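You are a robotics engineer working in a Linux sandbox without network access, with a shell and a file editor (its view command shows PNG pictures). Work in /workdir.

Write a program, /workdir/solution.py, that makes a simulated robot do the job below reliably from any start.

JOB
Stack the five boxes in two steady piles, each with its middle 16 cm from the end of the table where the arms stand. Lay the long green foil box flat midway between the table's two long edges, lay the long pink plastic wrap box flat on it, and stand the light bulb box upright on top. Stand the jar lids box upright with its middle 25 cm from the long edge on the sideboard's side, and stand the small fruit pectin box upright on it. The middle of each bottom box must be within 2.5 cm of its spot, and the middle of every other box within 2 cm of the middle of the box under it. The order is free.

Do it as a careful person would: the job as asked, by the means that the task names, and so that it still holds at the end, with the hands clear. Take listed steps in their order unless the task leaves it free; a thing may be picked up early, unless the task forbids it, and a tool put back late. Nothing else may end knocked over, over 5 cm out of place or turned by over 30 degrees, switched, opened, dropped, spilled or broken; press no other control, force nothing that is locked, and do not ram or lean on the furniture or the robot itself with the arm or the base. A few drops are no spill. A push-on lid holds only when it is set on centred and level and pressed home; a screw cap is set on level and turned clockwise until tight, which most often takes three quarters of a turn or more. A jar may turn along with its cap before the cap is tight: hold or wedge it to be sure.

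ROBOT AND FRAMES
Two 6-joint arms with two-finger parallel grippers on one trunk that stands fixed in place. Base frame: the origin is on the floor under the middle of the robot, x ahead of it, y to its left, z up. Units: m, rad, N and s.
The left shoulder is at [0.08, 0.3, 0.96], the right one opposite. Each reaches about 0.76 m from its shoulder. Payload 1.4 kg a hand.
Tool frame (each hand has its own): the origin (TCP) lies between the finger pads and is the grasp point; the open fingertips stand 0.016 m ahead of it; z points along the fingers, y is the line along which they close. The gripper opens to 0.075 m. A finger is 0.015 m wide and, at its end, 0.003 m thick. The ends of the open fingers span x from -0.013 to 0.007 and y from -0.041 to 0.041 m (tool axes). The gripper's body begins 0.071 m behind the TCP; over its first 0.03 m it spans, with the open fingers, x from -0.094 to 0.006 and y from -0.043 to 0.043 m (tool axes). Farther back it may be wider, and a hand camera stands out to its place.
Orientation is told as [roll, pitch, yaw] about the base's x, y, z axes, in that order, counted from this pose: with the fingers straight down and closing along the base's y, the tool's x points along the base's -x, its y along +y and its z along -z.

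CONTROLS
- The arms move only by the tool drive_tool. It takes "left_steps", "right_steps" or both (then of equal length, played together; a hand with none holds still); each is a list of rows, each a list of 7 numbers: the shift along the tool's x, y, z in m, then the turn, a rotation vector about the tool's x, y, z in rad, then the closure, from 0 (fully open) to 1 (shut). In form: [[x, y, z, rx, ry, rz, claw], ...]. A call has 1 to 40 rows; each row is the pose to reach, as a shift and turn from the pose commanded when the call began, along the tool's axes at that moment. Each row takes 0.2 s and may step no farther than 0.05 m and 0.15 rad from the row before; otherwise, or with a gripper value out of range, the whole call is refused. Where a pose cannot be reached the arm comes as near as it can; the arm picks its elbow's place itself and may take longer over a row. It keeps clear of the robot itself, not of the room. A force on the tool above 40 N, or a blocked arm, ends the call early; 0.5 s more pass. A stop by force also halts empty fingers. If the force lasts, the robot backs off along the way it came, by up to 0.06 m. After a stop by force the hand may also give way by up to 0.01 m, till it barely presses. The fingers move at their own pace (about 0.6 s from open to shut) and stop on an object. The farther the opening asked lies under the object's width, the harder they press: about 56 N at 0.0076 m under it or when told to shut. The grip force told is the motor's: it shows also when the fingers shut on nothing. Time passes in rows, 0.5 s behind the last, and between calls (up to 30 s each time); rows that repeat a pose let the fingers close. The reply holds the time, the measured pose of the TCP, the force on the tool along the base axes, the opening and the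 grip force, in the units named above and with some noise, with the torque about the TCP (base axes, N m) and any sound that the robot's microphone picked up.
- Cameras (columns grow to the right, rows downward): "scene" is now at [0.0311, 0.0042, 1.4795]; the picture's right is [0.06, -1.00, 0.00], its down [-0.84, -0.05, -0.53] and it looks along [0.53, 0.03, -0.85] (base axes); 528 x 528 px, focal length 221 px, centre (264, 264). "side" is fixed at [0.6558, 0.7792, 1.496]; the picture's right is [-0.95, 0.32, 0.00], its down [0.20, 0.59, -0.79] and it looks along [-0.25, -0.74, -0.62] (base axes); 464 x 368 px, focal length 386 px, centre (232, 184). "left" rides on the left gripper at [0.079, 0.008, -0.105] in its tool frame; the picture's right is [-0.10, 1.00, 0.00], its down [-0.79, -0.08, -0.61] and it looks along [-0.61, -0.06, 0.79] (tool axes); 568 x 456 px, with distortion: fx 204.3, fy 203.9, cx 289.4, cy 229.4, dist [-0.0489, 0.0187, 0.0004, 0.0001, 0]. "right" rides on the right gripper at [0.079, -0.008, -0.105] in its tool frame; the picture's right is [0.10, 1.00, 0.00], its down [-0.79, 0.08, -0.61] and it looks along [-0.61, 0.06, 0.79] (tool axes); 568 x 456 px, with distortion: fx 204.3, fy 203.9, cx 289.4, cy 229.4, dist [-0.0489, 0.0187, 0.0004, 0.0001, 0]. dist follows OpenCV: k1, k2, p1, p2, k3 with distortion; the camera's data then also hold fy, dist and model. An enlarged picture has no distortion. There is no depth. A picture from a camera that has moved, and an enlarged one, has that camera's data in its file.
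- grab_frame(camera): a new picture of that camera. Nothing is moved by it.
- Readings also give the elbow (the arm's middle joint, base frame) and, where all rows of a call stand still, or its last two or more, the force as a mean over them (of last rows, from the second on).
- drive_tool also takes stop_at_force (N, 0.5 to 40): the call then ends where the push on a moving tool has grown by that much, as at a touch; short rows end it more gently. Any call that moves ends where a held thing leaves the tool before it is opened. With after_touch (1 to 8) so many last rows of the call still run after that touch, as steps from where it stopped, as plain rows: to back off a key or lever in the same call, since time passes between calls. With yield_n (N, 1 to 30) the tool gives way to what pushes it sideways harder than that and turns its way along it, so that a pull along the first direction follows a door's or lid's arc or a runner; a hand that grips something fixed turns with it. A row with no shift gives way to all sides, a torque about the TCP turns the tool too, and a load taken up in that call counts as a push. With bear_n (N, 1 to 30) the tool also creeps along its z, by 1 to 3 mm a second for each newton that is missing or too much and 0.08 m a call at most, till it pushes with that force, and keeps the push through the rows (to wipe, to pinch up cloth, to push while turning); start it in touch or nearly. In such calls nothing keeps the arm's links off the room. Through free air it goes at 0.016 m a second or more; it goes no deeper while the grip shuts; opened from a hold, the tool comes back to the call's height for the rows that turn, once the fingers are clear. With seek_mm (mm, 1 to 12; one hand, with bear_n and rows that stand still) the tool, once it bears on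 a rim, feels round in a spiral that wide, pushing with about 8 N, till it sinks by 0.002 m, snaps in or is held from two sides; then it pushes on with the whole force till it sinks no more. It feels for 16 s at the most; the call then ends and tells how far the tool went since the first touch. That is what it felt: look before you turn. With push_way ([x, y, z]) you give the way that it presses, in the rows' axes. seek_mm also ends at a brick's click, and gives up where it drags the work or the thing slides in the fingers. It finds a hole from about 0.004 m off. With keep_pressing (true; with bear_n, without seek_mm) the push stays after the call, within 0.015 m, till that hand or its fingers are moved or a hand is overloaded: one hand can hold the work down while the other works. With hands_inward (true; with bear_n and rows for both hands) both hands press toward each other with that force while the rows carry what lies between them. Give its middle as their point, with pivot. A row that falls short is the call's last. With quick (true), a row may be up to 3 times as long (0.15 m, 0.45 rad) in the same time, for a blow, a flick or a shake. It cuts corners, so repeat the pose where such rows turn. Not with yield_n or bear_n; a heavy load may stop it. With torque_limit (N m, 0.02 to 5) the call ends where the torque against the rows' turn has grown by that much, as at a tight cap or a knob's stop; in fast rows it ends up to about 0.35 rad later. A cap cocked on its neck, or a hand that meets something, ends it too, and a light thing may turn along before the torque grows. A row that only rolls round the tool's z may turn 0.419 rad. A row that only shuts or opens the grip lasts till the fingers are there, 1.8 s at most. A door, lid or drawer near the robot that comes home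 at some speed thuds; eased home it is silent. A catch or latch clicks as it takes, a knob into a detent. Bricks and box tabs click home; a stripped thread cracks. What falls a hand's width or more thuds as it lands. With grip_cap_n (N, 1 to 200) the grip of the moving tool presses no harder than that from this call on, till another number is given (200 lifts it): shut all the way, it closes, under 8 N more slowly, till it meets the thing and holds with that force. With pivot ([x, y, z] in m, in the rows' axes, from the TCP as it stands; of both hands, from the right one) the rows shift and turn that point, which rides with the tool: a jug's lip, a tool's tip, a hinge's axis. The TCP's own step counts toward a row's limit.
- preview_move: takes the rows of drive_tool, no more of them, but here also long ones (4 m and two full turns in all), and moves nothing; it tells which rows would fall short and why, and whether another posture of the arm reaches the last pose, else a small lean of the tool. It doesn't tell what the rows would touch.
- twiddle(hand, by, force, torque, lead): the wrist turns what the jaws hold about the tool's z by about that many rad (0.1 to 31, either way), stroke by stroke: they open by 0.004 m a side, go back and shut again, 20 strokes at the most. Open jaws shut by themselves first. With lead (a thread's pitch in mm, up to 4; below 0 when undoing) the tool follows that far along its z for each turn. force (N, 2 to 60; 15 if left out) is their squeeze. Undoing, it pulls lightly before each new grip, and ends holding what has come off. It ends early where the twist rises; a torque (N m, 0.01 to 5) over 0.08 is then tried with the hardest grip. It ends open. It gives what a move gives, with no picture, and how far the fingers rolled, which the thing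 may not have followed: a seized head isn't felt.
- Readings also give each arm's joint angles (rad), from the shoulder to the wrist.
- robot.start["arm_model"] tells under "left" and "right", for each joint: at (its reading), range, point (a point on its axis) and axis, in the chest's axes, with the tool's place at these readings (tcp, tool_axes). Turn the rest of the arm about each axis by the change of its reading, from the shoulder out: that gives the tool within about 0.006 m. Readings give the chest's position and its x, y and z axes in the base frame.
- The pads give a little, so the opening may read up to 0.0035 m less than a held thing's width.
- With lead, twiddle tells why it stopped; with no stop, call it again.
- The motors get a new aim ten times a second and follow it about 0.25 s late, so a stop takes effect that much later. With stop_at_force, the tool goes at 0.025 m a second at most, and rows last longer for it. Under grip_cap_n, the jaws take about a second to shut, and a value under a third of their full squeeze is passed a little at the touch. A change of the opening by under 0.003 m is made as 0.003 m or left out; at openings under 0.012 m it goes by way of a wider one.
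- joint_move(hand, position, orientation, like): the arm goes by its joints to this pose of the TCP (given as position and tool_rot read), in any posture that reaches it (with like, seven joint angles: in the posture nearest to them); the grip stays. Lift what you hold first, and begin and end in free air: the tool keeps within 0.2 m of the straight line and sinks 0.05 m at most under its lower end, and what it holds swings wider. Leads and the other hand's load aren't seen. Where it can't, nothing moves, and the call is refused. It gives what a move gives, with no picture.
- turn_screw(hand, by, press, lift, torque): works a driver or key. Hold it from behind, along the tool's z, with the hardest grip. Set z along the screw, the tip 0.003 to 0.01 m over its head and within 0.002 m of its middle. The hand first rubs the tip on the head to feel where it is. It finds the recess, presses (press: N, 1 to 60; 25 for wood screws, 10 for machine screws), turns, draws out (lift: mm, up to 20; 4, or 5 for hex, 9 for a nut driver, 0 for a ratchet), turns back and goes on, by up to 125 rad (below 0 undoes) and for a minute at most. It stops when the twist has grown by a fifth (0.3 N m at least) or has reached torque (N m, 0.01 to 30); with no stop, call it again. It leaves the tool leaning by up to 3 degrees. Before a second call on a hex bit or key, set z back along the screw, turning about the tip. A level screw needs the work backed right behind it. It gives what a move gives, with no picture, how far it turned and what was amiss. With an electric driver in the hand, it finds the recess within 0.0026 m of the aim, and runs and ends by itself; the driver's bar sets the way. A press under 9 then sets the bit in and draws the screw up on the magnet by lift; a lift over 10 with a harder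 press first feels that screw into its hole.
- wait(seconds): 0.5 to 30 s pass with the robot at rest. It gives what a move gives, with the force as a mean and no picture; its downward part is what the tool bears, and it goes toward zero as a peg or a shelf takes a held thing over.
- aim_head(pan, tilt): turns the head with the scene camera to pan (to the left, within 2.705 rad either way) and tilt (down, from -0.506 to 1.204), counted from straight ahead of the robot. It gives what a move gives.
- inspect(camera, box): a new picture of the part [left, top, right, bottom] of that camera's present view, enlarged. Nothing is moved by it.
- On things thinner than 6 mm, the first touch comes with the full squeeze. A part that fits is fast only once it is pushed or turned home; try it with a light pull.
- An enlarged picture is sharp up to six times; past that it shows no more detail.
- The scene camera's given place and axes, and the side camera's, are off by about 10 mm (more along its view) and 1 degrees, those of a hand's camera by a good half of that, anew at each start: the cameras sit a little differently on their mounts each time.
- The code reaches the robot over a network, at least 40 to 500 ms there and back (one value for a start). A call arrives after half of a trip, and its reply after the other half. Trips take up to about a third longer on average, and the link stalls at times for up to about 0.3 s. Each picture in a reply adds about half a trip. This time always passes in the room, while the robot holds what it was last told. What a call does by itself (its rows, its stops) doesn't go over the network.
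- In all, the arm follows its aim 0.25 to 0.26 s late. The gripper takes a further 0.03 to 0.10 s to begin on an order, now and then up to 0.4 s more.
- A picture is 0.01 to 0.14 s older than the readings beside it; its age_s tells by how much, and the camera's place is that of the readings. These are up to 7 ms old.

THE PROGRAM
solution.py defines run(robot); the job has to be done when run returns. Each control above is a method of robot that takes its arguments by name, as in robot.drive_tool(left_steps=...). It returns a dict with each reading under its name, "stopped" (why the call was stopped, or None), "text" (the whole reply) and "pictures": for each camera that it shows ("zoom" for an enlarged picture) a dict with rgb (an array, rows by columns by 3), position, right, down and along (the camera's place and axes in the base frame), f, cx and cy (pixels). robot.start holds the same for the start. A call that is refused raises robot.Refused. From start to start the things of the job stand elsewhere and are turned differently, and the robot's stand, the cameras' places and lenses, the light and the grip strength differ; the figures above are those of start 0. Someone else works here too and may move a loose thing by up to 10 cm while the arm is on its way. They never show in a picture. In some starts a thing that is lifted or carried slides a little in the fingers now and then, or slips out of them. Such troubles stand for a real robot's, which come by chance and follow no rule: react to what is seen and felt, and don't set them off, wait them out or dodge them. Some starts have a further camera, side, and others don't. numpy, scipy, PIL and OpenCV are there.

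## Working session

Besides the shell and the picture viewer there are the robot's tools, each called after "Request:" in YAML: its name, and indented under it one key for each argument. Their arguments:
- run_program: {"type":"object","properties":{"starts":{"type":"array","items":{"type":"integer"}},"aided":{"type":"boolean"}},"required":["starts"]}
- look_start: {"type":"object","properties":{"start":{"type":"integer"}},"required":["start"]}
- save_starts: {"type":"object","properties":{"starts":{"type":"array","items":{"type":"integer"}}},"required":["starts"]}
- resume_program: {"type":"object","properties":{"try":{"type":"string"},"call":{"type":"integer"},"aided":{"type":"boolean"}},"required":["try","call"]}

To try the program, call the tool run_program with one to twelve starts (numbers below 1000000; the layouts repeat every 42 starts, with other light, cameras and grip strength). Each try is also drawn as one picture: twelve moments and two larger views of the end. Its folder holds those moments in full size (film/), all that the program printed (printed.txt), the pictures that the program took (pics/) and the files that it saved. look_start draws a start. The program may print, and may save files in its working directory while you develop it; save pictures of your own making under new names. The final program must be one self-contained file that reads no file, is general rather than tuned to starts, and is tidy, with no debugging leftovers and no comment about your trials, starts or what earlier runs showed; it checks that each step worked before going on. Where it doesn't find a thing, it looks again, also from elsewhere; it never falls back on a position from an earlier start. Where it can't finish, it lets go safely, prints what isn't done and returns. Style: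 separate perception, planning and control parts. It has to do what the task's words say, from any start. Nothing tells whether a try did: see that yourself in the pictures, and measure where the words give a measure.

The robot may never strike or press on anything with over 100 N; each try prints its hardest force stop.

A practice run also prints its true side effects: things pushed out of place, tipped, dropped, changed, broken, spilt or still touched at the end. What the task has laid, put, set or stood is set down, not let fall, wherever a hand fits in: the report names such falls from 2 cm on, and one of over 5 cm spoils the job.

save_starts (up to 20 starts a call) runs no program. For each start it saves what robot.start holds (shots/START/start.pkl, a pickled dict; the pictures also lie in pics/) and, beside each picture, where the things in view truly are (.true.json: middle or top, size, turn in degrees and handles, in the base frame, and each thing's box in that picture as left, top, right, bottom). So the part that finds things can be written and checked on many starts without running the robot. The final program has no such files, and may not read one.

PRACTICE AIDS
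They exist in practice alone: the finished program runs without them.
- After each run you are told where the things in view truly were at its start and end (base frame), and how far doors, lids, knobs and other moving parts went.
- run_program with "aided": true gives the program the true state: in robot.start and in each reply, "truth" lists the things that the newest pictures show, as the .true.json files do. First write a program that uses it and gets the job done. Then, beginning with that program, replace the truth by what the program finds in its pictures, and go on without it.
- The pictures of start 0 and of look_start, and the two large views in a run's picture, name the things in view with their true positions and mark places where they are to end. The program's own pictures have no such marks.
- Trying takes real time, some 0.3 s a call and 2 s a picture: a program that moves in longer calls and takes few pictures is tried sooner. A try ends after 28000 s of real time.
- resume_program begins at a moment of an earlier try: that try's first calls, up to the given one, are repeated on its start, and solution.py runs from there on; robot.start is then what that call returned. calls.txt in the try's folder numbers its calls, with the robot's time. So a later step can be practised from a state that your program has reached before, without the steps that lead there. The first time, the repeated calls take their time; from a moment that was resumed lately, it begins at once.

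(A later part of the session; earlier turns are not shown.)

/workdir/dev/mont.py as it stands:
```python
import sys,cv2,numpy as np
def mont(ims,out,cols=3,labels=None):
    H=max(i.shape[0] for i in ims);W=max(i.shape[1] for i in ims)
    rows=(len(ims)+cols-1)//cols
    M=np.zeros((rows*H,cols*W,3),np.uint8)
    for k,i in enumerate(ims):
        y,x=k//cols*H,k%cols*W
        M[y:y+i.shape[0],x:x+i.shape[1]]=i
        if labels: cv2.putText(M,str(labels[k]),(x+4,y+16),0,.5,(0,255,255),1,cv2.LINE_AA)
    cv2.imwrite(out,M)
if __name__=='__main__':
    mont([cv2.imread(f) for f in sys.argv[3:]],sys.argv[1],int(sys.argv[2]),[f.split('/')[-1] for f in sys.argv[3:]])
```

```bash
cd /workdir; cat src/a_geometry.py; sed -n 283,300p src/e_plan.py
```

```text
"""Stack five boxes in two piles at the near end of a dining table.

Geometry    poses, the arms' kinematics and the shape of the robot
Perception  box, table and finger outlines in pictures, fused in one Kalman filter
Planning    which box goes where next, by which grasp and along which way
Control     arm motion, the checked steps of a transfer, and the job's loop
"""
from contextlib import suppress
from dataclasses import dataclass, replace
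from functools import cache

import cv2
import numpy as np
from scipy.linalg import block_diag
from scipy.spatial.transform import Rotation

# Length, thickness and height of each thing as it is to stand, in m.
SIZES = {
    'foil': (0.31, 0.05, 0.05),
    'wrap': (0.31, 0.05, 0.05),
    'bulbs': (0.12, 0.062, 0.115),
    'lids': (0.09, 0.035, 0.09),
    'pectin': (0.08, 0.028, 0.10),
    'table': (1.70, 0.96, 0.025),
}
HALF = {name: np.array(size) / 2 for name, size in SIZES.items()}
MASS = {'foil': 0.24, 'wrap': 0.23, 'bulbs': 0.11, 'lids': 0.11, 'pectin': 0.08}
LONG = ('foil', 'wrap')
TABLE_HEIGHT = 0.76

# The job: the boxes in the order of work, each with what it is to rest on.
SUPPORT = {'foil': 'table', 'wrap': 'foil', 'lids': 'table', 'pectin': 'lids', 'bulbs': 'wrap'}
BOXES = tuple(SUPPORT)
FROM_END = 0.16
FROM_RIGHT_EDGE = {'foil': HALF['table'][1], 'lids': 0.25}      # the sideboard is on the robot's right

SIDES = ('left', 'right')
FULL_OPENING = 0.075


# ======================================================================================
# Geometry. Poses are 4 x 4 matrices, twists are (shift, turn); both may come in stacks.
# ======================================================================================

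UP = np.array([0.0, 0.0, 1.0])
TOOL_DOWN = np.diag([-1.0, 1.0, -1.0])


def norm(v):
    return np.linalg.norm(v, axis=-1)


def unit(v):
    return v / np.maximum(norm(v), 1e-12)[..., None]


def wrap_angle(angle):
    return (angle + np.pi) % (2 * np.pi) - np.pi


def grid(*axes):
    """All combinations of the given values, one array for each argument."""
    return [a.ravel() for a in np.meshgrid(*axes, indexing='ij')]


def rot(v):
    v = np.array(v, float)
    return Rotation.from_rotvec(v.reshape(-1, 3)).as_matrix().reshape(v.shape[:-1] + (3, 3))


def turn(axis, angle):
    """Rotation about coordinate axis 0, 1 or 2."""
    return rot(np.asarray(angle)[..., None] * np.eye(3)[axis])


def rotvec(R):
    return Rotation.from_matrix(R.reshape(-1, 3, 3)).as_rotvec().reshape(R.shape[:-2] + (3,))


def orthonormal(R):
    u, _, vt = np.linalg.svd(R)
    return u @ vt


def pose(R=np.eye(3), p=(0.0, 0.0, 0.0)):
    T = np.zeros(np.broadcast_shapes(np.shape(R)[:-2], np.shape(p)[:-1]) + (4, 4))
    T[..., :3, :3], T[..., :3, 3], T[..., 3, 3] = R, p, 1.0
    return T


def place(T):
    return T[..., :3, 3]


def axes(T):
    return T[..., :3, :3]


def times(R, v):
    return (R @ v[..., None])[..., 0]


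def inv(T):
    R = np.swapaxes(axes(T), -1, -2)
    return pose(R, -times(R, place(T)))


def apply(T, points):
    return points @ np.swapaxes(axes(T), -1, -2) + place(T)[..., None, :]


def shifted(T, shift):
    return pose(axes(T), place(T) + shift)


def pivoted(point, twist):
    """The motion that turns about a point and then shifts."""
    R = rot(twist[..., 3:])
    return pose(R, point + twist[..., :3] - times(R, point))


def screw(twist):
    """The motion of a small twist."""
    v, w = twist[..., :3], twist[..., 3:]
    wv = np.cross(w, v)
    return pose(rot(w), v + wv / 2 + np.cross(w, wv) / 6)


def unscrew(T):
    """The twist of a small motion."""
    p, w = place(T), rotvec(axes(T))
    wp = np.cross(w, p)
    return np.concatenate([p - wp / 2 + np.cross(w, wp) / 12, w], axis=-1)


def between(A, B, shares):
    """Poses on the straight way from A to B."""
    shares = np.asarray(shares)[..., None]
    return pose(rot(shares * rotvec(axes(B) @ axes(A).T)) @ axes(A), place(A) + shares * (place(B) - place(A)))


def way_lengths(T):
    """The way travelled along poses, a turn counting as the way of a point 0.2 m off."""
    steps = unscrew(inv(T[..., :-1, :, :]) @ T[..., 1:, :, :])
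    return np.insert(np.cumsum(norm(steps * [1, 1, 1, 0.2, 0.2, 0.2]), axis=-1), 0, 0, axis=-1)


def distance(A, B):
    return way_lengths(np.array([A, B]))[-1]


def best_distinct(poses, scores, count, apart):
    """The best-scored poses, leaving out those close to a better one."""
    chosen = []
    for i in np.argsort(-scores)[:400]:
        if len(chosen) < count and all(norm(unscrew(inv(T) @ poses[i]) * [1, 1, 1, 0.05, 0.05, 0.05]) > apart
                                       for T in chosen):
            chosen.append(poses[i])
    return chosen


def tool_pose(position, rpy):
    return pose(Rotation.from_euler('xyz', rpy).as_matrix() @ TOOL_DOWN, position)


def tool_rpy(T):
    return Rotation.from_matrix(axes(T) @ TOOL_DOWN).as_euler('xyz')


def backed(T, way):
    """Tool poses drawn back along the fingers."""
    return T @ pose(p=-np.asarray(way)[..., None] * UP)


def box_distance(points, T, half):
    """Signed distance of points from a box."""
    d = np.abs((points - place(T)) @ axes(T)) - half
    return norm(np.maximum(d, 0)) + np.minimum(d.max(axis=-1), 0)


def resting_frame(name, T):
    """A box's axes, renamed so that z points up and y across it, and its half sizes in them."""
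    R = axes(T)
    up = np.abs(R[2]).argmax()
    across = min((a for a in range(3) if a != up), key=lambda a: HALF[name][a])
    y, z = np.eye(3)[across], np.eye(3)[up] * np.sign(R[2, up])
    renaming = np.stack([np.cross(y, z), y, z], axis=1)
    return pose(renaming), np.abs(HALF[name] @ renaming)


def levelled(name, T, floor):
    """The pose in which a box comes to rest on a level surface."""
    frame, half = resting_frame(name, T)
    x = (T @ frame)[:3, 0]
    return pose(turn(2, np.arctan2(x[1], x[0])), [*place(T)[:2], floor + half[2]]) @ inv(frame)


def top_of(name, T):
    return place(T)[2] + resting_frame(name, T)[1][2]


def bottom_of(name, T):
    return place(T)[2] - resting_frame(name, T)[1][2]


def lowest_point(name, T):
    return T[..., 2, 3] - np.abs(T[..., 2, :3]) @ HALF[name]


def skeleton(name):
    """Points along a box's edges and its middle line."""
    ticks = [np.linspace(-h, h, int(np.ceil(h / 0.0126)) + 1) for h in HALF[name]]
    points = np.stack(grid(*ticks), axis=1)
    return np.vstack([points[(np.abs(points) > HALF[name] - 1e-9).sum(axis=1) >= 2], np.outer(ticks[0], (1, 0, 0))])


SKELETON = {name: skeleton(name) for name in BOXES}


def corners(name, T, margin):
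    return apply(T, np.stack(grid(*[(-h, h) for h in HALF[name] + margin]), axis=1))


def gap_between(name, T, other, U):
    """Distance between two boxes, below zero where they overlap."""
    return np.minimum(box_distance(apply(T, SKELETON[name]), U, HALF[other]).min(axis=-1),
                      box_distance(apply(inv(T) @ U, SKELETON[other]), np.eye(4), HALF[name]).min(axis=-1))


class Scene:
    """Poses of the table and of boxes, and which rests on which."""

    def __init__(self, things):
        self.things = things
        self.boxes = {name: T for name, T in things.items() if name != 'table'}

    def support_under(self, name, T):
        """What a box comes down on from this pose."""
        points = apply(T, SKELETON[name])
        below = [other for other, U in self.boxes.items() if other != name
                 and top_of(other, U) < bottom_of(name, T) + 0.015
                 and box_distance(points * [1, 1, 0] + place(U) * UP, U, HALF[other]).min() < 0]
        return max(below, key=lambda other: top_of(other, self.boxes[other]), default='table')

    def floor_under(self, name, T):
        support = self.support_under(name, T)
        return top_of(support, self.things[support])

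    def gap_round(self, name, T):
        """How far a box at this pose is from every other box."""
        return min((gap_between(name, T, other, U) for other, U in self.boxes.items() if other != name), default=np.inf)

    def is_free(self, name, T):
        return self.gap_round(name, shifted(T, 0.012 * UP)) > 0.004

    def is_over_table(self, T):
        return (np.abs(place(inv(self.things['table']) @ T)[:2]) < HALF['table'][:2] - 0.06).all()

    def room_round(self, name):
        """How far a box is from the table and from every other box."""
        return min(lowest_point(name, self.boxes[name]) - TABLE_HEIGHT, self.gap_round(name, self.boxes[name]))

    def resting_on(self, name):
        return [other for other, U in self.boxes.items() if other != name
                and bottom_of(other, U) > top_of(name, self.boxes[name]) - 0.015
                and gap_between(other, U, name, self.boxes[name]) < 0.01]

    def uppermost(self, name):
        above = self.resting_on(name)
        return self.uppermost(above[0]) if above else name


class Kinematics:
    """One arm: a swivel, three parallel hinges and a wrist with two axes."""

    LINK_MASSES = (1.3, 1.0, 0.8, 0.7)

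    def __init__(self, model, chest):
        self.joints = [i for i, axis in enumerate(model['axis']) if norm(np.array(axis)) > 0.5]
        self.at, self.range, points, directions = (
            np.array(model[key], float)[self.joints] for key in ('at', 'range', 'point', 'axis'))
        self.points = P = apply(chest, points)
        self.directions = A = unit(directions @ axes(chest).T)
        self.tool = chest @ pose(orthonormal(np.array(model['tool_axes']).T), model['tcp'])
        wrist = P[4] + A[4] * ((P[5] - P[4]) @ A[4])
        self.wrist = apply(inv(self.tool), wrist[None])[0]
        self.base = np.array([P[0, 0], P[0, 1], P[1, 2]])
        self.offset = (P[1] - self.base) @ np.cross(A[1], UP)
        self.upper, self.fore, self.neck = norm(np.array([P[2] - P[1], P[3] - P[2], wrist - P[3]]))
        self.sign = np.sign([A[0] @ UP, 1, 1, 1, A[4] @ np.cross(A[1], wrist - P[3]),
                             A[5] @ self.tool[:3, 2]])
        self.zero = self.at - self.sign * self._angles(self.tool)[0]

    def _angles(self, T):
        """Geometric angles of the joints with the elbow up, and the length of arm to spare."""
        z = T[..., :3, 2]
        wrist = place(T) + axes(T) @ self.wrist - self.base
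        out = unit(wrist * [1, 1, 0])
        side = np.cross(UP, out)
        across = np.sum(z * side, axis=-1)
        neck = unit(z - across[..., None] * side)
        hinge = np.cross(side, neck)
        reach = wrist - self.neck * neck - self.offset * out
        d, a, b = norm(reach), self.upper, self.fore
        shoulder = (-np.arctan2(reach[..., 2], np.sum(reach * out, axis=-1))
                    - np.arccos(np.clip((a * a + d * d - b * b) / (2 * a * d), -1, 1)))
        elbow = np.arccos(np.clip((d * d - a * a - b * b) / (2 * a * b), -1, 1))
        pitch = np.arctan2(-neck[..., 2], np.sum(neck * out, axis=-1))
        roll = np.arctan2(-np.sum(hinge * T[..., :3, 1], axis=-1), np.sum(hinge * T[..., :3, 0], axis=-1))
        angles = [np.arctan2(out[..., 1], out[..., 0]), shoulder, elbow,
                  wrap_angle(pitch - shoulder - elbow), -np.arcsin(np.clip(across, -1, 1)), roll]
        return np.stack(angles, axis=-1), a + b - d

    def inverse(self, T):
        """Joint angles for tool poses, and the length of arm to spare."""
        angles, spare = self._angles(T)
        return self.zero + self.sign * angles, spare

    def spare(self, q):
        """By how much the arm is short of being stretched out."""
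        a, b = self.upper, self.fore
        elbow = (q[..., 2] - self.zero[2]) * self.sign[2]
        return np.sign(elbow) * (a + b - np.sqrt(a * a + b * b + 2 * a * b * np.cos(elbow)))

    def room(self, q):
        """How far the joints are from their stops."""
        return np.minimum(q - self.range[:, 0], self.range[:, 1] - q).min(axis=-1)

    def chain(self, q):
        """A point on each joint's axis, the axes, and the tool's pose."""
        T, points, directions = np.eye(4), [], []
        for j, (p, a) in enumerate(zip(self.points, self.directions)):
            R = rot(a * (q[..., j, None] - self.at[j]))
            T = T @ pose(R, p - R @ p)
            points.append(axes(T) @ p + place(T))
            directions.append(axes(T) @ a)
        return np.stack(points, axis=-2), np.stack(directions, axis=-2), T @ self.tool

    def forward(self, q):
        return self.chain(q)[2]

    def torques(self, q, load=0.0, load_centre=np.zeros(3)):
        """What the weight of the arm, and of a load that rides with the tool, does to each joint."""
        P, A, T = self.chain(q)
        wrist = place(T) + axes(T) @ self.wrist
        centres = [(P[..., 1, :] + P[..., 2, :]) / 2, (P[..., 2, :] + P[..., 3, :]) / 2,
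                   0.3 * P[..., 3, :] + 0.7 * wrist, 0.6 * wrist + 0.4 * place(T), place(T) + axes(T) @ load_centre]
        total = 0.0
        for centre, mass, last in zip(centres, self.LINK_MASSES + (load,), (1, 2, 3, 4, 5)):
            moment = np.sum(np.cross(centre[..., None, :] - P, -9.81 * mass * UP) * A, axis=-1)
            total = total + moment * (np.arange(6) <= last)
        return total


# Cuts through a finger: z, thickness, and x of the edge away from the camera.
FINGER_CUTS = ((0.015, 0.003, -0.008), (0.005, 0.004, -0.014), (-0.005, 0.005, -0.021),
               (-0.015, 0.007, -0.029), (-0.026, 0.011, -0.041), (-0.037, 0.016, -0.053),
               (-0.049, 0.021, -0.072), (-0.061, 0.026, -0.093))


def gripper_parts(opening):
    """Both fingers, the body and the camera, each as balls (x, y, z, radius) in the tool frame."""
    fingers = [[(x, side * (opening + t) / 2, z, t / 2) for z, t, back in FINGER_CUTS
                for x in np.linspace(0.006 - t / 2, back + t / 2, 3)] for side in (1, -1)]
    body = [(x, y, -0.083, 0.013) for x in (-0.006, -0.031, -0.057, -0.082) for y in (-0.03, 0, 0.03)]
    body += [(-0.044, 0, -0.11, 0.034), (-0.044, 0, -0.166, 0.055)]
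    camera = [(x, 0, -0.118, 0.01) for x in (0, 0.02, 0.04, 0.06)] + [(0.087, 0, -0.115, 0.022)]
    return [np.array(part) for part in (*fingers, body, camera)]


def link_balls(points):
    """Balls along the upper arm and the forearm, from the points on the joints' axes."""
    share = np.linspace(0, 1, 6)[:, None]
    links = [points[..., j, None, :] * (1 - share) + points[..., j + 1, None, :] * share for j in (1, 2)]
    return links, np.full(len(share), 0.05)

    def can_enter(self, move):
        """Whether the fingers still have room round the box."""
        tool = self.belief.thing(move.name) @ move.grasp
        way = backed(tool, move.back * np.linspace(0, 1, 4))
        return self.way_clearance(move.side, way, self.layout().obstacles(without=move.name)).min() > -0.003

    def holding(self, side, target, height):
        """The tool pose that holds a box this high over a target, as level as the arm allows, or None."""
        name = self.belief.held_by(side)
        tools = target @ inv(self.belief.in_hand(name))
        swing, inward = grid(np.radians(np.arange(-9, 10, 1.5)), (0, 0.004, 0.008))
        boxes = pivoted(place(target), np.outer(swing, np.append(np.zeros(3), tools[:3, 1]))) @ target
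        shifts = (np.outer(inward, unit((self.belief.arms[side].base - place(tools)) * [1, 1, 0]))
                  + np.outer(lowest_point(name, target) - lowest_point(name, boxes), UP))
        down = shifted(boxes, shifts) @ inv(target) @ tools
        up = shifted(down, height * UP)
        clear = self.body_clearance(side, down, self.layout().obstacles(without=name))
```

```bash
cd /workdir; cat src/c_belief.py src/d_eyes.py
```

```text
def spread_of(T, level, height, tilt, yaw):
    """Covariance of a thing's twist, from standard deviations along the room's axes."""
    R = block_diag(axes(T), axes(T))
    return R.T @ np.diag([level, level, height, tilt, tilt, yaw]) ** 2 @ R


def resting_spread(T, level, yaw):
    return spread_of(T, level, 0.0015, 0.015, yaw)


def sliding_spread(T, slide, swing, give=0.0):
    """Covariance of the twist of a thing that has this pose in a hand and may move in its grip."""
    J = unscrew(inv(T) @ screw(1e-6 * np.eye(6)) @ T).T / 1e-6
    return J @ np.diag([slide, give, slide, 15 * give, swing, 15 * give]) ** 2 @ J.T


class Belief:
    """Where things and hands truly are: one Kalman filter over cameras, arms, table and boxes.

    Its frame is the one in which the table stands level at its height and the scene camera
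    has the ground position and heading that it is said to have.
    """

    SCENE_SD = (0, 0, 0.015, 0.02, 0.02, 0)
    ARM_SD = {
        'offsets': (0.03, 0.03, 0.03, 0.06, 0.06, 0.06),
        'sag': (0, 0.003, 0.004, 0.02, 0.02, 0),
        'base': (0.02,) * 6,
        'rest': (0.0012,) * 3 + (0.004,) * 3,
        'mount': (0.006,) * 3 + (0.008,) * 3,
    }

    def __init__(self, start):
        chest = pose(orthonormal(np.array(start['chest axes']).T), start['chest position'])
        self.arms = {side: Kinematics(start['arm_model'][side], chest) for side in SIDES}
        sds = {'scene': self.SCENE_SD} | {name: (0,) * 6 for name in SIZES}
        sds |= {(side, part): sd for side in SIDES for part, sd in self.ARM_SD.items()}
        self.slot = {key: slice(6 * i, 6 * i + 6) for i, key in enumerate(sds)}
        self.P = np.diag(np.concatenate(list(sds.values())) ** 2)
        self.x = np.zeros(len(self.P))
        self.head, self.mount, self.joints, self.opening = None, {}, {}, {}
        self.anchor, self.holder = {}, {}
        self.read(start)

    def read(self, reply):
        for side in SIDES:
            self.read_tool(side, tool_pose(reply[side + '_position'], reply[side + '_tool_rot']))
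            self.opening[side] = reply[side + '_gripper_width']

    def read_tool(self, side, T):
        """Take a tool pose as read; what the arm model leaves unexplained fades as the arm moves."""
        q = self.arms[side].inverse(T)[0]
        kept, i = np.exp(-norm(q - self.joints.get(side, q)) / 0.6), self.slot[side, 'rest']
        self.x[i] *= kept
        self.P[i] *= kept
        self.P[:, i] *= kept
        self.P[i, i] += (1 - kept ** 2) * np.diag(self.ARM_SD['rest']) ** 2
        self.joints[side] = q

    def torques(self, side, q):
        held = self.held_by(side)
        return self.arms[side].torques(q, *((MASS[held], place(self.anchor[held])) if held else ()))

    def _bend(self, side, q, x):
        return x[..., self.slot[side, 'offsets']] + x[..., self.slot[side, 'sag']] * self.torques(side, q)

    def _base(self, side, x):
        return pivoted(self.arms[side].base, x[..., self.slot[side, 'base']])

    def hand(self, side, x=None, q=None):
        """The true tool pose, now or at other joint readings."""
        x, q = self.x if x is None else x, self.joints[side] if q is None else q
        return (self._base(side, x) @ self.arms[side].forward(q + self._bend(side, q, x))
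                @ screw(x[..., self.slot[side, 'rest']]))

    def joints_for(self, side, T):
        """The joint readings at which the tool truly has these poses, and the length of arm to spare."""
        arm = self.arms[side]
        q, spare = arm.inverse(inv(self._base(side, self.x)) @ T @ screw(-self.x[self.slot[side, 'rest']]))
        q = q - self._bend(side, q - self.x[self.slot[side, 'offsets']], self.x)
        return q, np.minimum(spare, arm.spare(q))

    def camera(self, camera, x=None):
        x = self.x if x is None else x
        if camera == 'scene':
            return pivoted(place(self.head), x[..., self.slot['scene']]) @ self.head
        mount = self.mount[camera]
        return self.hand(camera, x) @ pivoted(place(mount), x[..., self.slot[camera, 'mount']]) @ mount

    def thing(self, name, x=None):
        x = self.x if x is None else x
        if name in SIDES:
            return self.hand(name, x)
        T = self.anchor[name] @ screw(x[..., self.slot[name]])
        return self.hand(self.holder[name], x) @ T if name in self.holder else T

    def things(self):
        return {name: self.thing(name) for name in self.anchor}

    def boxes(self):
        return [name for name in BOXES if name in self.anchor]

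    def missing(self):
        return [name for name in BOXES if name not in self.anchor]

    def put(self, name, T, cov, holder=None):
        """Start anew with a thing, at a pose in the room or in a hand."""
        self.forget(name)
        self.anchor[name], self.P[self.slot[name], self.slot[name]] = T, cov
        if holder:
            self.holder[name] = holder

    def attach(self, name, side):
        """The fingers have closed on a box, which may or may not have lined up with their pads."""
        T = inv(self.hand(side)) @ self.thing(name)
        across = T[:3, np.abs(T[1, :3]).argmax()]
        lining_up = np.cross(across, (0, np.sign(across[1]), 0))
        T = pose(rot(lining_up / 2)) @ T
        T[1, 3] = 0
        self.put(name, T, sliding_spread(T, 0.003, 0.04, 0.0015 + 0.04 * norm(lining_up)), side)

    def detach(self, name, floor):
        T = levelled(name, self.thing(name), floor)
        self.put(name, T, resting_spread(T, 0.004, 0.04))

    def held_by(self, side):
        return next((name for name, holder in self.holder.items() if holder == side), None)

    def in_hand(self, name):
        return self.anchor[name] @ screw(self.x[self.slot[name]])

    def forget(self, name):
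        i = self.slot[name]
        self.x[i], self.P[i], self.P[:, i] = 0, 0, 0
        self.anchor.pop(name, None)
        self.holder.pop(name, None)

    def loosen(self, name, cov):
        self.P[self.slot[name], self.slot[name]] += cov

    def _misfit(self, camera, poses, x):
        """Twists from the given poses to the believed ones, seen from a camera, and their slopes."""
        states = x + np.vstack([0 * x, 1e-6 * np.eye(len(x))])
        into_camera = inv(self.camera(camera, states))
        twists = np.hstack([unscrew(inv(T) @ into_camera @ self.thing(name, states)) for name, T in poses.items()])
        return twists[0], (twists[1:] - twists[0]).T / 1e-6

    def expect(self, camera, names):
        """Poses in a camera's frame, and the joint covariance of their twists."""
        poses = {name: inv(self.camera(camera)) @ self.thing(name) for name in names}
        J = self._misfit(camera, poses, self.x)[1]
        return poses, J @ self.P @ J.T

    def fuse(self, camera, sightings):
        """Take in what a picture says. A box that disagrees with all else has been moved."""
        poses = {name: s.pose for name, s in sightings.items()}
        noise, x = block_diag(*(s.cov for s in sightings.values())), self.x
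        for round_ in range(3):
            misfit, J = self._misfit(camera, poses, x)
            misfit = misfit + J @ (self.x - x)
            weight = np.linalg.inv(J @ self.P @ J.T + noise)
            if round_ == 1:
                name, surprise = self._odd_one(poses, misfit, weight)
                if surprise > 30 and name in BOXES:
                    self.loosen(name, spread_of(self.thing(name), 0.01, 0.003, 0.03, 0.08))
                    weight = np.linalg.inv(J @ self.P @ J.T + noise)
            gain = self.P @ J.T @ weight
            x = self.x - gain @ misfit
        rest = np.eye(len(x)) - gain @ J
        self.x, self.P = x, rest @ self.P @ rest.T + gain @ noise @ gain.T

    @staticmethod
    def _odd_one(names, misfit, weight):
        pulls = (weight @ misfit).reshape(-1, 6)
        surprises = {name: pull @ np.linalg.solve(weight[6 * k:6 * k + 6, 6 * k:6 * k + 6], pull)
                     for k, (name, pull) in enumerate(zip(names, pulls))}
        return max(surprises.items(), key=lambda item: item[1])

    def robot_parts(self, side):
        """Convex parts of the gripper and the arm, each as centres and radii of balls."""
        hand, (points, directions, _) = self.hand(side), self.arms[side].chain(self.joints[side])
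        parts = [(apply(hand, balls[:, :3]), balls[:, 3]) for balls in gripper_parts(self.opening[side])]
        knee = points[2] + 0.06 * unit(np.cross(points[3] - points[2], directions[2]))
        links = (points[1], points[2]), (points[2], knee, points[3]), (points[3], points[4])
        return parts + [(apply(self._base(side, self.x), np.array(link)), np.full(len(link), 0.055)) for link in links]


def table_spots(middle, reach):
    x, y = grid(*(np.arange(-reach, reach, SPOT_SIZE) + at for at in middle[:2]))
    return np.stack([x, y, 0 * x + TABLE_HEIGHT], axis=1)


SPOT_SIZE = 0.004
MODEL_SPREAD = np.diag([0.001] * 3 + [0.01] * 3) ** 2      # what a fit may always stray from the belief
RACK = np.stack(grid((0.004,), (-0.03, 0.03), (-0.065, -0.085)), axis=1)      # what drives the fingers
HEAD_POSES = ((0.15, 0.95), (0.0, 0.85), (0.3, 1.05), (0.1, 0.75))


class Eyes:
    """Takes pictures and keeps the belief in step with them."""

    def __init__(self, robot, belief):
        self.robot, self.belief, self.rng = robot, belief, np.random.default_rng(0)
        self.gains = {camera: white_balance(camera, robot.start['pictures'][camera]) for camera in ('scene', *SIDES)}
        self.whole = {}     # each camera's latest whole picture

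    # ---- pictures

    def _view(self, camera, picture):
        """A view in which the robot's own parts do not count."""
        belief, view = self.belief, View(camera, picture, self.gains[camera])
        if camera == 'scene':
            belief.head = camera_pose(picture)
            parts, extra = belief.robot_parts('left') + belief.robot_parts('right'), 0.006
        else:
            belief.read_tool(camera, camera_pose(picture) @ inv(belief.mount[camera]))
            rack = apply(belief.hand(camera), RACK), np.full(len(RACK), 0.004)
            parts, extra = belief.robot_parts(camera)[:3] + [rack], 0.0015
        into_camera = inv(belief.camera(camera))
        for centres, radii in parts:
            view.cover(apply(into_camera, centres), radii + extra)
        return view

    def snapshot(self, camera):
        self.whole[camera] = self._view(camera, self.robot.grab_frame(camera=camera)['pictures'][camera])
        return self.whole[camera]

    def close_up(self, points, camera='scene'):
        """An enlarged part of a camera's picture that holds these points."""
        pixels = self.whole[camera].pixels(apply(inv(self.belief.camera(camera)), points))
        size = self.whole[camera].valid.shape[::-1]
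        half = np.clip(np.ptp(pixels, axis=0).max() / 2 + 10, min(size) / 12, min(size) / 2)
        middle = np.clip((pixels.min(axis=0) + pixels.max(axis=0)) / 2, half, size - half)
        box = [int(v) for v in (*(middle - half), *(middle + half))]
        return self._view(camera, self.robot.inspect(camera=camera, box=box)['pictures']['zoom'])

    def close_up_of(self, *names, margin=0.02):
        return self.close_up(np.vstack([corners(name, self.belief.thing(name), margin) for name in names]))

    def overview(self, right=-0.52, left=0.52):
        """The near part of the table, or a strip of it."""
        x, y, z = grid((-0.03 - HALF['table'][0], 0.6 - HALF['table'][0]), (right, left), (0, 0.12))
        return self.close_up(apply(self.belief.thing('table'), np.stack([x, y, z], axis=1)))

    # ---- following what is known

    def observe(self, view, with_table=False, tries=1):
        """Fit all known things to a view, fuse those that fit, and return every sighting."""
        names = [name for name in self.belief.anchor if with_table or name != 'table']
        if not names:
            return {}
        poses, spread = self.belief.expect(view.camera, names)
        spread = spread + np.kron(np.eye(len(names)), MODEL_SPREAD)
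        sightings = max((track(view, poses, spread, self.rng) for _ in range(tries)),
                        key=lambda fit: sum(s.seen * s.share for s in fit.values()))
        good = {name: s for name, s in sightings.items() if s.good}
        if len(good) >= (1 if tries == 1 else 2):
            self.belief.fuse(view.camera, good)
            return sightings
        return sightings if tries == 1 else {}

    def calibrate_mount(self, side):
        """Find a hand camera's true place from the open fingers in its picture."""
        belief = self.belief
        picture = self.robot.inspect(camera=side, box=[170, 130, 410, 322])['pictures']['zoom']
        belief.mount.setdefault(side, inv(belief.arms[side].forward(belief.joints[side])) @ camera_pose(picture))
        poses, spread = belief.expect(side, [side])
        view = View(side, picture, self.gains[side])
        sighting = max((track(view, {'fingers': poses[side]}, spread, self.rng)['fingers'] for _ in range(3)),
                       key=lambda s: s.share)
        if sighting.share > 0.7:
            belief.fuse(side, {side: sighting})
        return sighting.share > 0.7

    # ---- finding what is not

    def find_table(self, view):
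        """Find the table's near end against the floor, then slide it along until the long edges fit too."""
        belief, into_camera = self.belief, inv(self.belief.camera('scene'))
        end, y, yaw = grid(np.arange(0.15, 0.65, 0.01), np.arange(-0.4, 0.41, 0.04), np.radians(np.arange(-15, 16)))
        ends = pose(turn(2, yaw), np.stack([end, y, 0 * y + TABLE_HEIGHT], axis=1))
        strip = np.stack(grid((0.0, 0.02, 0.05, 0.09), np.linspace(-0.46, 0.46, 24), (0.0,)), axis=1)
        wood = view.blurred(WOOD, 1.0)
        beyond, before = (view.lookup(wood, view.pixels(apply(into_camera @ ends, points))).mean(axis=1)
                          for points in (strip, -strip - [0.02, 0, 0]))
        rough = ends[(beyond - before).argmax()] @ pose(p=HALF['table'] * [1, 0, -1])
        fits = []
        for slide in np.arange(-0.21, 0.22, 0.03):
            T = rough @ pose(p=(0, slide, 0))
            belief.put('table', T, spread_of(T, 0.02, 0.003, 1e-4, 0.02))
            fits.append((track(view, *belief.expect('scene', ['table']), self.rng)['table'], T))
        sighting, T = max(fits, key=lambda fit: fit[0].share)
        belief.forget('table')
        if sighting.share > 0.45:
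            belief.put('table', T, spread_of(T, 0.05, 0.003, 1e-4, 0.05))
            belief.fuse('scene', {'table': sighting})
        return 'table' in belief.anchor

    def _guesses(self, view, name, fallen, near):
        """Poses in which a box might rest, on the table or on another box, where its paint shows."""
        things = self.belief.things()
        x, y = grid(np.arange(-0.03, 0.62, 0.008) - HALF['table'][0], np.arange(-0.48, 0.481, 0.008))
        spots = apply(things['table'], np.stack([x, y, 0 * x], axis=1))
        spots[:, 2] = TABLE_HEIGHT
        if near is not None:
            spots = spots[norm(spots[:, :2] - near[:2]) < 0.15]
        for other in sorted(set(things) - {name, 'table'}, key=lambda n: top_of(n, things[n])):
            if other not in self.belief.holder:
                above = np.column_stack([spots[:, :2], np.full(len(spots), place(things[other])[2])])
                spots[box_distance(above, things[other], HALF[other]) < 0, 2] = top_of(other, things[other])
        faces = [(0, 0.0, 180)] if not fallen else [(1, np.pi / 2, 360), (0, np.pi / 2, 360), (0, np.pi, 180)]
        into_camera, paint, guesses = inv(self.belief.camera(view.camera)), view.blurred(PAINT[name], 3), []
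        for axis, angle, span in faces:
            lying = pose(turn(axis, angle))
            height = resting_frame(name, lying)[1][2]
            tops = apply(into_camera, spots + 2 * height * UP)
            pixels = view.pixels(tops)
            shown = (view.lookup(paint, pixels) > 0.25) | (view.lookup(view.valid, pixels) == 0) & (near is not None)
            yaws = np.radians(np.arange(0, span, 6 if name in LONG else 12))
            guesses.append((pose(turn(2, yaws)[:, None], spots[shown] + height * UP) @ lying).reshape(-1, 4, 4))
        return np.concatenate(guesses)

    def _fit(self, view, name, T):
        """The sighting of a box that may rest at about this pose, and its pose by that sighting."""
        camera, spread = self.belief.camera(view.camera), spread_of(T, 0.007, 0.003, 0.02, 0.08)
        others = {other: inv(camera) @ U for other, U in self.belief.things().items()}
        sighting = track(view, {name: inv(camera) @ T}, spread, self.rng, others)[name]
        return sighting, levelled(name, camera @ sighting.fitted, bottom_of(name, T))

    def _candidates(self, view, name, fallen, near):
        guesses = self._guesses(view, name, fallen, near)
        if not len(guesses):
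            return []
        scores = contrast(view, name, inv(self.belief.camera(view.camera)) @ guesses)
        fits = [self._fit(view, name, T) for T in best_distinct(guesses, scores, 8, 0.02)]
        return [(sighting.share, name, T) for sighting, T in fits if sighting.good and sighting.seen > 100]

    def _fits_better_on_table(self, view, name, T, sighting):
        """Whether a box that seems to rest on another one may rather be farther off, on the table."""
        height, ray = bottom_of(name, T) - TABLE_HEIGHT, place(T) - place(self.belief.camera(view.camera))
        return height > 0.01 and self._fit(view, name, shifted(T, -height * ray / ray[2]))[0].share > sighting.share

    def find(self, view, names, fallen=False, near=None):
        """Search a view for these boxes, trying the best fits first in a close-up. Returns those found."""
        belief, found, tried = self.belief, set(), []
        candidates = [c for name in names for c in self._candidates(view, name, fallen, near)]
        for _, name, T in sorted(candidates, key=lambda candidate: -candidate[0]):
            taken = [(n, belief.thing(n)) for n in belief.boxes() if n in found or n not in names]
            if (name in found or any(gap_between(name, T, n, U) < -0.008 for n, U in taken)
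                    or any(n == name and distance(T, U) < 0.008 for n, U in tried)):
                continue
            tried.append((name, T))
            close_up = self.close_up(corners(name, T, 0.02), view.camera)
            sighting, T = self._fit(close_up, name, T)
            if sighting.sure and not self._fits_better_on_table(close_up, name, T, sighting):
                belief.put(name, T, resting_spread(T, 0.02, 0.15))
                belief.fuse(view.camera, {name: sighting})
                found.add(name)
        return found

    def search_view(self, view):
        """Search a view for all boxes whose places are not known, standing or fallen."""
        for fallen in (False, True, False):
            self.find(view, self.belief.missing(), fallen)

    # ---- the table's top

    def _cloth_and_wood(self, spots):
        """At which of these points of the table the head sees a placemat, and at which bare wood."""
        view, into_camera = self.close_up(spots), inv(self.belief.camera('scene'))
        X = apply(into_camera, spots)
        shown = sample(view.valid, view.pixels(X)) > 0.99
        for name in self.belief.boxes():
            shown &= ~hidden(X, into_camera @ self.belief.thing(name), HALF[name] + 0.01)
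        return [shown & (view.lookup(view.paints[..., paint], view.pixels(X)) > 0.8) for paint in (CLOTH, WOOD)]

    def cloth_beside(self, name):
        """Where a placemat reaches up to a box, or None."""
        T = self.belief.thing(name)
        spots = table_spots(place(T), 0.22)
        beside = spots[self._cloth_and_wood(spots)[0] & (box_distance(spots, T, HALF[name]) < 0.04)]
        return beside.mean(axis=0) if len(beside) * SPOT_SIZE ** 2 > 2e-4 else None

    def watch_cloth(self, point):
        """Note how the placemats lie round a point. Returns a test of whether they have moved since."""
        spots = table_spots(point, 0.35)
        cloth, wood = self._cloth_and_wood(spots)

        def has_moved():
            cloth_now, wood_now = self._cloth_and_wood(spots)
            return np.sum(cloth & wood_now | wood & cloth_now) * SPOT_SIZE ** 2 > 5e-4

        return has_moved

    # ---- looking round

    def locate_table(self):
        """Find the table and confirm it in an enlarged picture, turning the head if need be."""
        for pan, tilt in HEAD_POSES:
            self.belief.read(self.robot.aim_head(pan=pan, tilt=tilt))
            view = self.snapshot('scene')
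            if self.find_table(view):
                self.observe(view, with_table=True)
                if self.observe(self.overview(), with_table=True)['table'].good:
                    return True
        return False

    def survey(self, closely=()):
        """With the arms out of the way, confirm each box where it is thought to be or find it anew."""
        belief = self.belief
        for name in belief.boxes():
            belief.loosen(name, spread_of(belief.thing(name), 0.002, 0.0005, 0.005, 0.02))
        overview = self.overview()
        confirmed = self._confirmed(overview, with_table=True) - set(closely)
        for name in belief.boxes():
            if name not in confirmed:
                confirmed |= self._confirmed(self.close_up_of(name))
        if set(belief.boxes()) - confirmed:
            confirmed |= self.find(overview, belief.missing())      # a fallen box may cover one that does not show
        scene = Scene(belief.things())
        for name in belief.boxes():
            if name not in confirmed and not confirmed & set(scene.resting_on(name)):
                belief.forget(name)
        self.search_view(overview)
        for middle in (0.0, 0.3, -0.3):
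            if belief.missing():
                self.search_view(self.overview(middle - 0.22, middle + 0.22))

    def _confirmed(self, view, with_table=False):
        return {name for name, s in self.observe(view, with_table).items() if s.good and s.seen > 150}

    def glance(self, side, around=()):
        """Look with a hand's camera, and with the head's around some boxes.

        Returns the boxes that were seen, and those that should have been but were not.
        """
        belief, held = self.belief, self.belief.held_by(side)
        views = [self.snapshot(side)] + ([self.close_up_of(*around, margin=0.08)] if around else [])
        seen, missed = set(), set()
        if held:
            belief.loosen(held, sliding_spread(belief.in_hand(held), 0.002, 0.03, 0.0005))
            self._follow_slide(views, held)
        for view in views:
            sightings = self.observe(view)
            seen |= {name for name, s in sightings.items() if s.good}
            missed |= {name for name, s in sightings.items() if s.missed}
        for name in sorted(missed - seen - {held}) if around else ():
            for fallen in (False, True):
                if name not in seen:
                    seen |= self.find(views[-1], [name], fallen, near=place(belief.thing(name)))
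        return seen, missed - seen

    def _fit_held(self, view, name, T, leeway):
        """The sighting of a box that may be held at about this pose, and its pose in the hand by that."""
        belief = self.belief
        hand = inv(belief.camera(view.camera)) @ belief.hand(belief.holder[name])
        others, spread = belief.expect(view.camera, belief.boxes())[0], belief.expect(view.camera, [name])[1]
        sighting = track(view, {name: hand @ T}, spread + MODEL_SPREAD + leeway, self.rng, others)[name]
        return sighting, inv(hand) @ sighting.fitted

    def _slides(self, name):
        """Poses in the hand to which a held box may have slid and swung, short of what lies under it."""
        hand, held = self.belief.hand(self.belief.holder[name]), self.belief.in_hand(name)
        down = unit(-hand[2, :3] * [1, 0, 1])
        fall, drift, swing = grid(np.arange(-0.016, 0.045, 0.004), np.arange(-0.016, 0.017, 0.004),
                                  np.radians(np.arange(-24, 25, 3)))
        slides = pose(turn(1, swing), np.outer(fall, down) + np.outer(drift, np.cross(down, (0, 1, 0)))) @ held
        return slides[self._is_above_floor(name, slides)]

    def _is_above_floor(self, name, in_hand):
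        belief = self.belief
        floor = Scene(belief.things()).floor_under(name, belief.thing(name))
        return lowest_point(name, belief.hand(belief.holder[name]) @ in_hand) > min(
            floor, lowest_point(name, belief.thing(name))) - 0.005

    def _sighting_at(self, view, name, T):
        """The sighting of a box held at this very pose."""
        sighting, fitted = self._fit_held(view, name, T, 0.0)
        return sighting if distance(fitted, T) < 0.015 else replace(sighting, matched=0.0, share=0.0)

    def _slid_poses(self, view, others, name):
        """Poses in the hand that fit a view, each also as the other views would have it."""
        belief, held, guesses = self.belief, self.belief.in_hand(name), self._slides(name)
        leeway, poses = sliding_spread(held, 0.003, 0.04, 0.002), []
        scores = contrast(view, name, inv(belief.camera(view.camera)) @ belief.hand(belief.holder[name]) @ guesses)
        for guess in [held, *best_distinct(guesses, scores, 5, 0.006)]:
            sighting, T = self._fit_held(view, name, guess, leeway)
            if sighting.share > 0.7 and all(distance(T, U) > 0.004 for U in poses):
                poses += [T] + [self._fit_held(other, name, T, leeway)[1] for other in others]
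        return [T for T in poses if self._is_above_floor(name, T)]

    def _follow_slide(self, views, name):
        """If a held box does not fit all views where it was, seek it as far as it may have slid and swung."""
        before = {view: self._sighting_at(view, name, self.belief.in_hand(name)) for view in views}
        views = [view for view in views if before[view].seen > 40]
        if sum(before[view].seen for view in views) < 120:
            return

        def gain(T):
            after = {view: self._sighting_at(view, name, T) for view in views}
            return sum((after[view].matched - before[view].matched) / max(after[view].seen, before[view].seen, 100)
                       for view in views)

        gains = [(gain(T), T) for view in views if before[view].share < 0.85
                 for T in self._slid_poses(view, [other for other in views if other is not view], name)]
        most, T = max(gains, key=lambda option: option[0], default=(0.0, None))
        if most > 0.3:
            self.belief.put(name, T, sliding_spread(T, 0.004, 0.05, 0.002), self.belief.holder[name])
```

```bash
cd /workdir; cat dev/inj.py dev/show.py dev/pics.py; ls runs | grep 035; for s in 1 8 12; do echo == $s; cat runs/035_start$s/printed.txt | head -40; done
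```

```text
# ---- practice only: let go of a box on its climb ----
_INJ={'pectin':1,'bulbs':1}; _STOP=None
_rng=np.random.default_rng()
_old_drive=Arm._drive
def _drive(self,aims,**options):
    held=self.belief.held_by(self.side)
    if _INJ.get(held) and len(aims)>8 and aims[:,2,3].max()-self.reading()[2,3]>0.04 and aims[-1,2,3]>.84:
        _INJ[held]-=1; k=int(len(aims)*_rng.uniform(.2,.85))
        steps=inv(self.aim)@aims; c=np.ones(len(aims)); c[k:k+2]=1-min(.075,self.belief.opening[self.side]+.009)/.075
        rows=np.column_stack([place(steps),rotvec(axes(steps)),c])
        reply=self.robot.drive_tool(**{self.side+'_steps':rows.tolist()},**options)
        self.belief.read(reply); self.aim=self.reading() if reply['stopped'] else aims[-1]
        t=[t for t in self.robot.grab_frame(camera='scene')['truth'] if _SHORT.get(t['name'])==held]
        print(f'[inj] {held} row {k}/{len(aims)}',[(x['centre'],x['yaw'],x['tilt']) for x in t])
        return not reply['stopped']
    return _old_drive(self,aims,**options)
Arm._drive=_drive
class _Done(BaseException): pass
_old_carry=Job.carry_out
def _carry(self,name,move):
    if name==_STOP: raise _Done
    if isinstance(move,Drag): print('[move]',type(move).__name__,move.name,move.side)
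    return _old_carry(self,name,move)
Job.carry_out=_carry
_run3=run
def run(robot):
    try: _run3(robot)
    except _Done: print('[stopped]')
"""show.py RUN a b: prints calls"""
import sys,data,numpy as np
np.set_printoptions(precision=0,suppress=True,linewidth=220)
L=data.log(sys.argv[1])
for i in range(int(sys.argv[2]),min(len(L),int(sys.argv[3])+1)):
    n,k,r=L[i]
    if isinstance(r,str): print(i,n,r[:150]); continue
    side=next((s for s in('left','right') if s+'_steps' in k or k.get('hand')==s or k.get('camera')==s),None)
    o=f"{i} {n[:5]} t{r.get('t',0):.1f}"
    if side and side+'_position' in r:
        o+=f" {side[0]} rows{len(k.get(side+'_steps',[]))} p{np.array(r[side+'_position'])*1000} w{r[side+'_gripper_width']*1000:.1f} g{r[side+'_gripper_force']} F{np.array(r[side+'_ft_force'])}"
    o+=' '+str({a:b for a,b in k.items() if a in('grip_cap_n','stop_at_force')} or '')
    if r.get('stopped'): o+=' STOP '+r['stopped'][:70]
    if r.get('heard'): o+=' HEARD '+str(r['heard'])
    if len(sys.argv)>4 and r['pictures']:
        for t in r.get('truth',[]):
            if data.short.get(t['name'])==sys.argv[4]: o+=f" T{np.array(t['centre'])*1000} tilt{t.get('tilt')}"
    print(o)
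"""pics.py RUN call,call [cols] [scale]: raw pictures of these calls"""
import sys,data,cv2
from mont import mont
L=data.log(sys.argv[1]); ims=[]; lab=[]
f=float(sys.argv[4]) if len(sys.argv)>4 else 1
for i in map(int,sys.argv[2].split(',')):
    for c,p in L[i][2]['pictures'].items(): ims.append(cv2.resize(cv2.imread(p['file']),None,fx=f,fy=f,interpolation=cv2.INTER_AREA)); lab.append(i)
mont(ims,'/workdir/v/m.png',int(sys.argv[3]) if len(sys.argv)>3 else 3,lab)
035_start1
035_start12
035_start16
035_start20
035_start24
035_start28
035_start33
035_start37
035_start4
035_start8
== 1
[inj] pectin row 8/12 [([0.516, -0.17, 0.81], -180.0, 0)]
Planning anew: the pectin box slipped out of the fingers.
Planning anew: the fingers did not get round the pectin box.
Planning anew: the fingers did not get round the pectin box.
Planning anew: the fingers did not get round the pectin box.
Planning anew: the fingers did not get round the pectin box.
Planning anew: the fingers did not get round the pectin box.
[inj] bulbs row 6/16 [([0.532, 0.206, 0.817], 12.0, 0)]
Planning anew: the bulbs box slipped out of the fingers.
Both piles stand.
[dev] real 770s cpu 123s sim 740s calls 448 pics 212
== 8
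[inj] pectin row 8/12 [([0.513, -0.168, 0.81], 180.0, 0)]
Planning anew: the pectin box slipped out of the fingers.
[inj] bulbs row 11/15 [([0.517, 0.113, 0.924], 1.0, 17)]
Planning anew: the bulbs box is not where it was.
Both piles stand.
[dev] real 742s cpu 130s sim 710s calls 366 pics 173
== 12
[inj] pectin row 4/13 [([0.443, -0.202, 0.81], 179.0, 0)]
Planning anew: the pectin box slipped out of the fingers.
[inj] bulbs row 12/16 [([0.467, 0.112, 0.924], 3.0, 16)]
Planning anew: the bulbs box is not where it was.
Not in place: bulbs.
[dev] real 483s cpu 83s sim 405s calls 250 pics 120
```

```bash
cd /workdir; ls runs/035_start12 | head -20; for s in 4 16 20 24 28 33 37; do echo == $s; cat runs/035_start$s/printed.txt | head -40; done; cd dev; export OMP_NUM_THREADS=1 OPENBLAS_NUM_THREADS=1; python3 show.py 035_start12 212 250 bulbs
```

```text
calls.txt
film
film.png
log.pkl
pics
printed.txt
sol_used.txt
solution.py
== 4
[inj] pectin row 6/13 [([0.536, -0.149, 0.81], 180.0, 0)]
Planning anew: the pectin box slipped out of the fingers.
[inj] bulbs row 11/14 [([0.566, 0.161, 0.922], 0.0, 12)]
Both piles stand.
[dev] real 556s cpu 80s sim 495s calls 294 pics 135
== 16
[inj] pectin row 6/14 [([0.472, -0.196, 0.81], -180.0, 0)]
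Planning anew: the pectin box slipped out of the fingers.
[inj] bulbs row 11/17 [([0.512, 0.166, 0.817], 4.0, 0)]
Planning anew: the bulbs box slipped out of the fingers.
Both piles stand.
[dev] real 564s cpu 87s sim 512s calls 318 pics 148
== 20
[inj] pectin row 7/11 [([0.502, -0.16, 0.81], 180.0, 0)]
Planning anew: the pectin box is not where it was.
[inj] bulbs row 8/15 [([0.512, 0.18, 0.817], 0.0, 0)]
Planning anew: the bulbs box slipped out of the fingers.
Not in place: pectin.
[dev] real 630s cpu 159s sim 535s calls 275 pics 133
== 24
[inj] pectin row 9/14 [([0.549, -0.165, 0.81], 173.0, 0)]
Planning anew: the pectin box is not where it was.
Planning anew: the fingers did not get round the pectin box.
Planning anew: the fingers did not get round the pectin box.
Planning anew: the fingers did not get round the pectin box.
Planning anew: the fingers did not get round the pectin box.
Planning anew: the fingers did not get round the pectin box.
Planning anew: the fingers did not get round the pectin box.
[inj] bulbs row 3/14 [([0.53, 0.196, 0.817], -1.0, 0)]
Planning anew: the bulbs box slipped out of the fingers.
Not in place: pectin.
[dev] real 958s cpu 141s sim 1019s calls 532 pics 240
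== 28
Planning anew: the foil box has been moved.
[inj] pectin row 2/13 [([0.448, -0.203, 0.81], 180.0, 0)]
Planning anew: the pectin box slipped out of the fingers.
[inj] bulbs row 8/15 [([0.454, 0.183, 0.817], 5.0, 0)]
Planning anew: the bulbs box slipped out of the fingers.
Both piles stand.
[dev] real 509s cpu 82s sim 473s calls 280 pics 133
== 33
Planning anew: the wrap box slipped out of the fingers.
[move] Drag wrap left
[inj] pectin row 4/13 [([0.434, -0.247, 0.81], -179.0, 0)]
Planning anew: the pectin box slipped out of the fingers.
Planning anew: the pectin box has slid too far in the fingers.
[inj] bulbs row 5/15 [([0.481, 0.146, 0.817], 2.0, 0)]
Planning anew: the bulbs box slipped out of the fingers.
Both piles stand.
[dev] real 678s cpu 108s sim 669s calls 381 pics 177
== 37
[inj] pectin row 5/15 [([0.4, -0.175, 0.81], -179.0, 0)]
Planning anew: the pectin box slipped out of the fingers.
[inj] bulbs row 12/16 [([0.511, 0.068, 0.924], -180.0, 19)]
Planning anew: the bulbs box is not where it was.
Both piles stand.
[dev] real 564s cpu 86s sim 537s calls 290 pics 136
212 drive t341.6 r rows14 p[ 441. -126.  985.] w58.3 g0.0 F[6. 3. 0.] 
213 drive t347.1 r rows24 p[ 200. -519. 1041.] w58.3 g0.0 F[ 2. -3.  3.] 
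214 joint t348.0 r rows0 p[ 200. -519. 1041.] w58.3 g0.1 F[0. 1. 0.] 
215 inspe t0.0  T[468. 371. 817.] tilt0
216 inspe t0.0  T[468. 371. 817.] tilt0
217 inspe t0.0  T[468. 371. 817.] tilt0
218 inspe t0.0  T[468. 371. 817.] tilt0
219 drive t351.4 l rows1 p[ 199.  520. 1040.] w74.8 g0.1 F[0. 0. 1.] 
220 drive t355.5 l rows17 p[473. 340. 958.] w74.8 g0.0 F[-8.  0. -3.] 
221 grab_ t0.0  T[468. 371. 817.] tilt0
222 drive t359.3 l rows11 p[470. 353. 911.] w74.8 g0.0 F[-1. -1.  1.] 
223 grab_ t0.0  T[468. 371. 817.] tilt0
224 inspe t0.0  T[468. 371. 817.] tilt0
225 drive t361.3 l rows4 p[472. 355. 910.] w74.8 g0.0 F[-5. -1.  0.] 
226 drive t365.3 l rows14 p[470. 375. 839.] w74.8 g0.2 F[-0. -0.  2.] {'stop_at_force': 18}
227 grab_ t0.0  T[468. 371. 817.] tilt0
228 drive t367.8 l rows3 p[469. 376. 836.] w61.0 g9.9 F[-4. -0.  1.] {'grip_cap_n': 7}
229 drive t369.0 l rows3 p[469. 376. 836.] w61.0 g10.7 F[-4. -1.  1.] {'grip_cap_n': 12}
230 drive t371.2 l rows8 p[467. 375. 858.] w61.0 g10.6 F[-1. -1. -4.] 
231 grab_ t0.0  T[464. 371. 838.] tilt1
232 inspe t0.0  T[464. 371. 838.] tilt1
233 drive t378.0 l rows25 p[485. 196. 861.] w61.0 g10.3 F[-5.  1. -0.] 
234 grab_ t0.0  T[486. 200. 842.] tilt0
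235 inspe t0.0  T[486. 200. 842.] tilt0
236 drive t383.7 l rows16 p[460.  92. 983.] w65.4 g7.7 F[-3.  3. -1.] 
237 grab_ t0.0  T[467. 112. 924.] tilt16
238 grab_ t0.0  T[467. 112. 924.] tilt16
239 inspe t0.0  T[467. 112. 924.] tilt16
240 grab_ t0.0  T[467. 112. 924.] tilt16
241 inspe t0.0  T[467. 112. 924.] tilt16
242 drive t392.9 l rows22 p[470. 197. 895.] w58.4 g0.7 F[-2.  2.  0.]  STOP stopped in row 16 (left hand): the held thing left the tool; the comma
243 drive t395.0 l rows7 p[483. 212. 893.] w35.6 g6.2 F[-7.  1.  9.] 
244 drive t396.0 l rows1 p[478. 214. 872.] w72.5 g0.0 F[ 0. -0.  3.] 
245 drive t399.1 l rows13 p[452. 216. 919.] w72.5 g0.0 F[-2.  1. -3.] 
246 drive t404.2 l rows22 p[ 202.  518. 1032.] w72.5 g0.0 F[3. 4. 2.] 
247 joint t405.0 l rows0 p[ 201.  518. 1036.] w72.5 g0.0 F[-1. -1. -3.] 
248 inspe t0.0  T[478. 208. 791.] tilt90
249 inspe t0.0  T[478. 208. 791.] tilt90
250 inspe t0.0  T[478. 208. 791.] tilt90
```

```bash
cd /workdir/dev; python3 pics.py 035_start12 238,239,240,241 2
```

```text
(no output)
```

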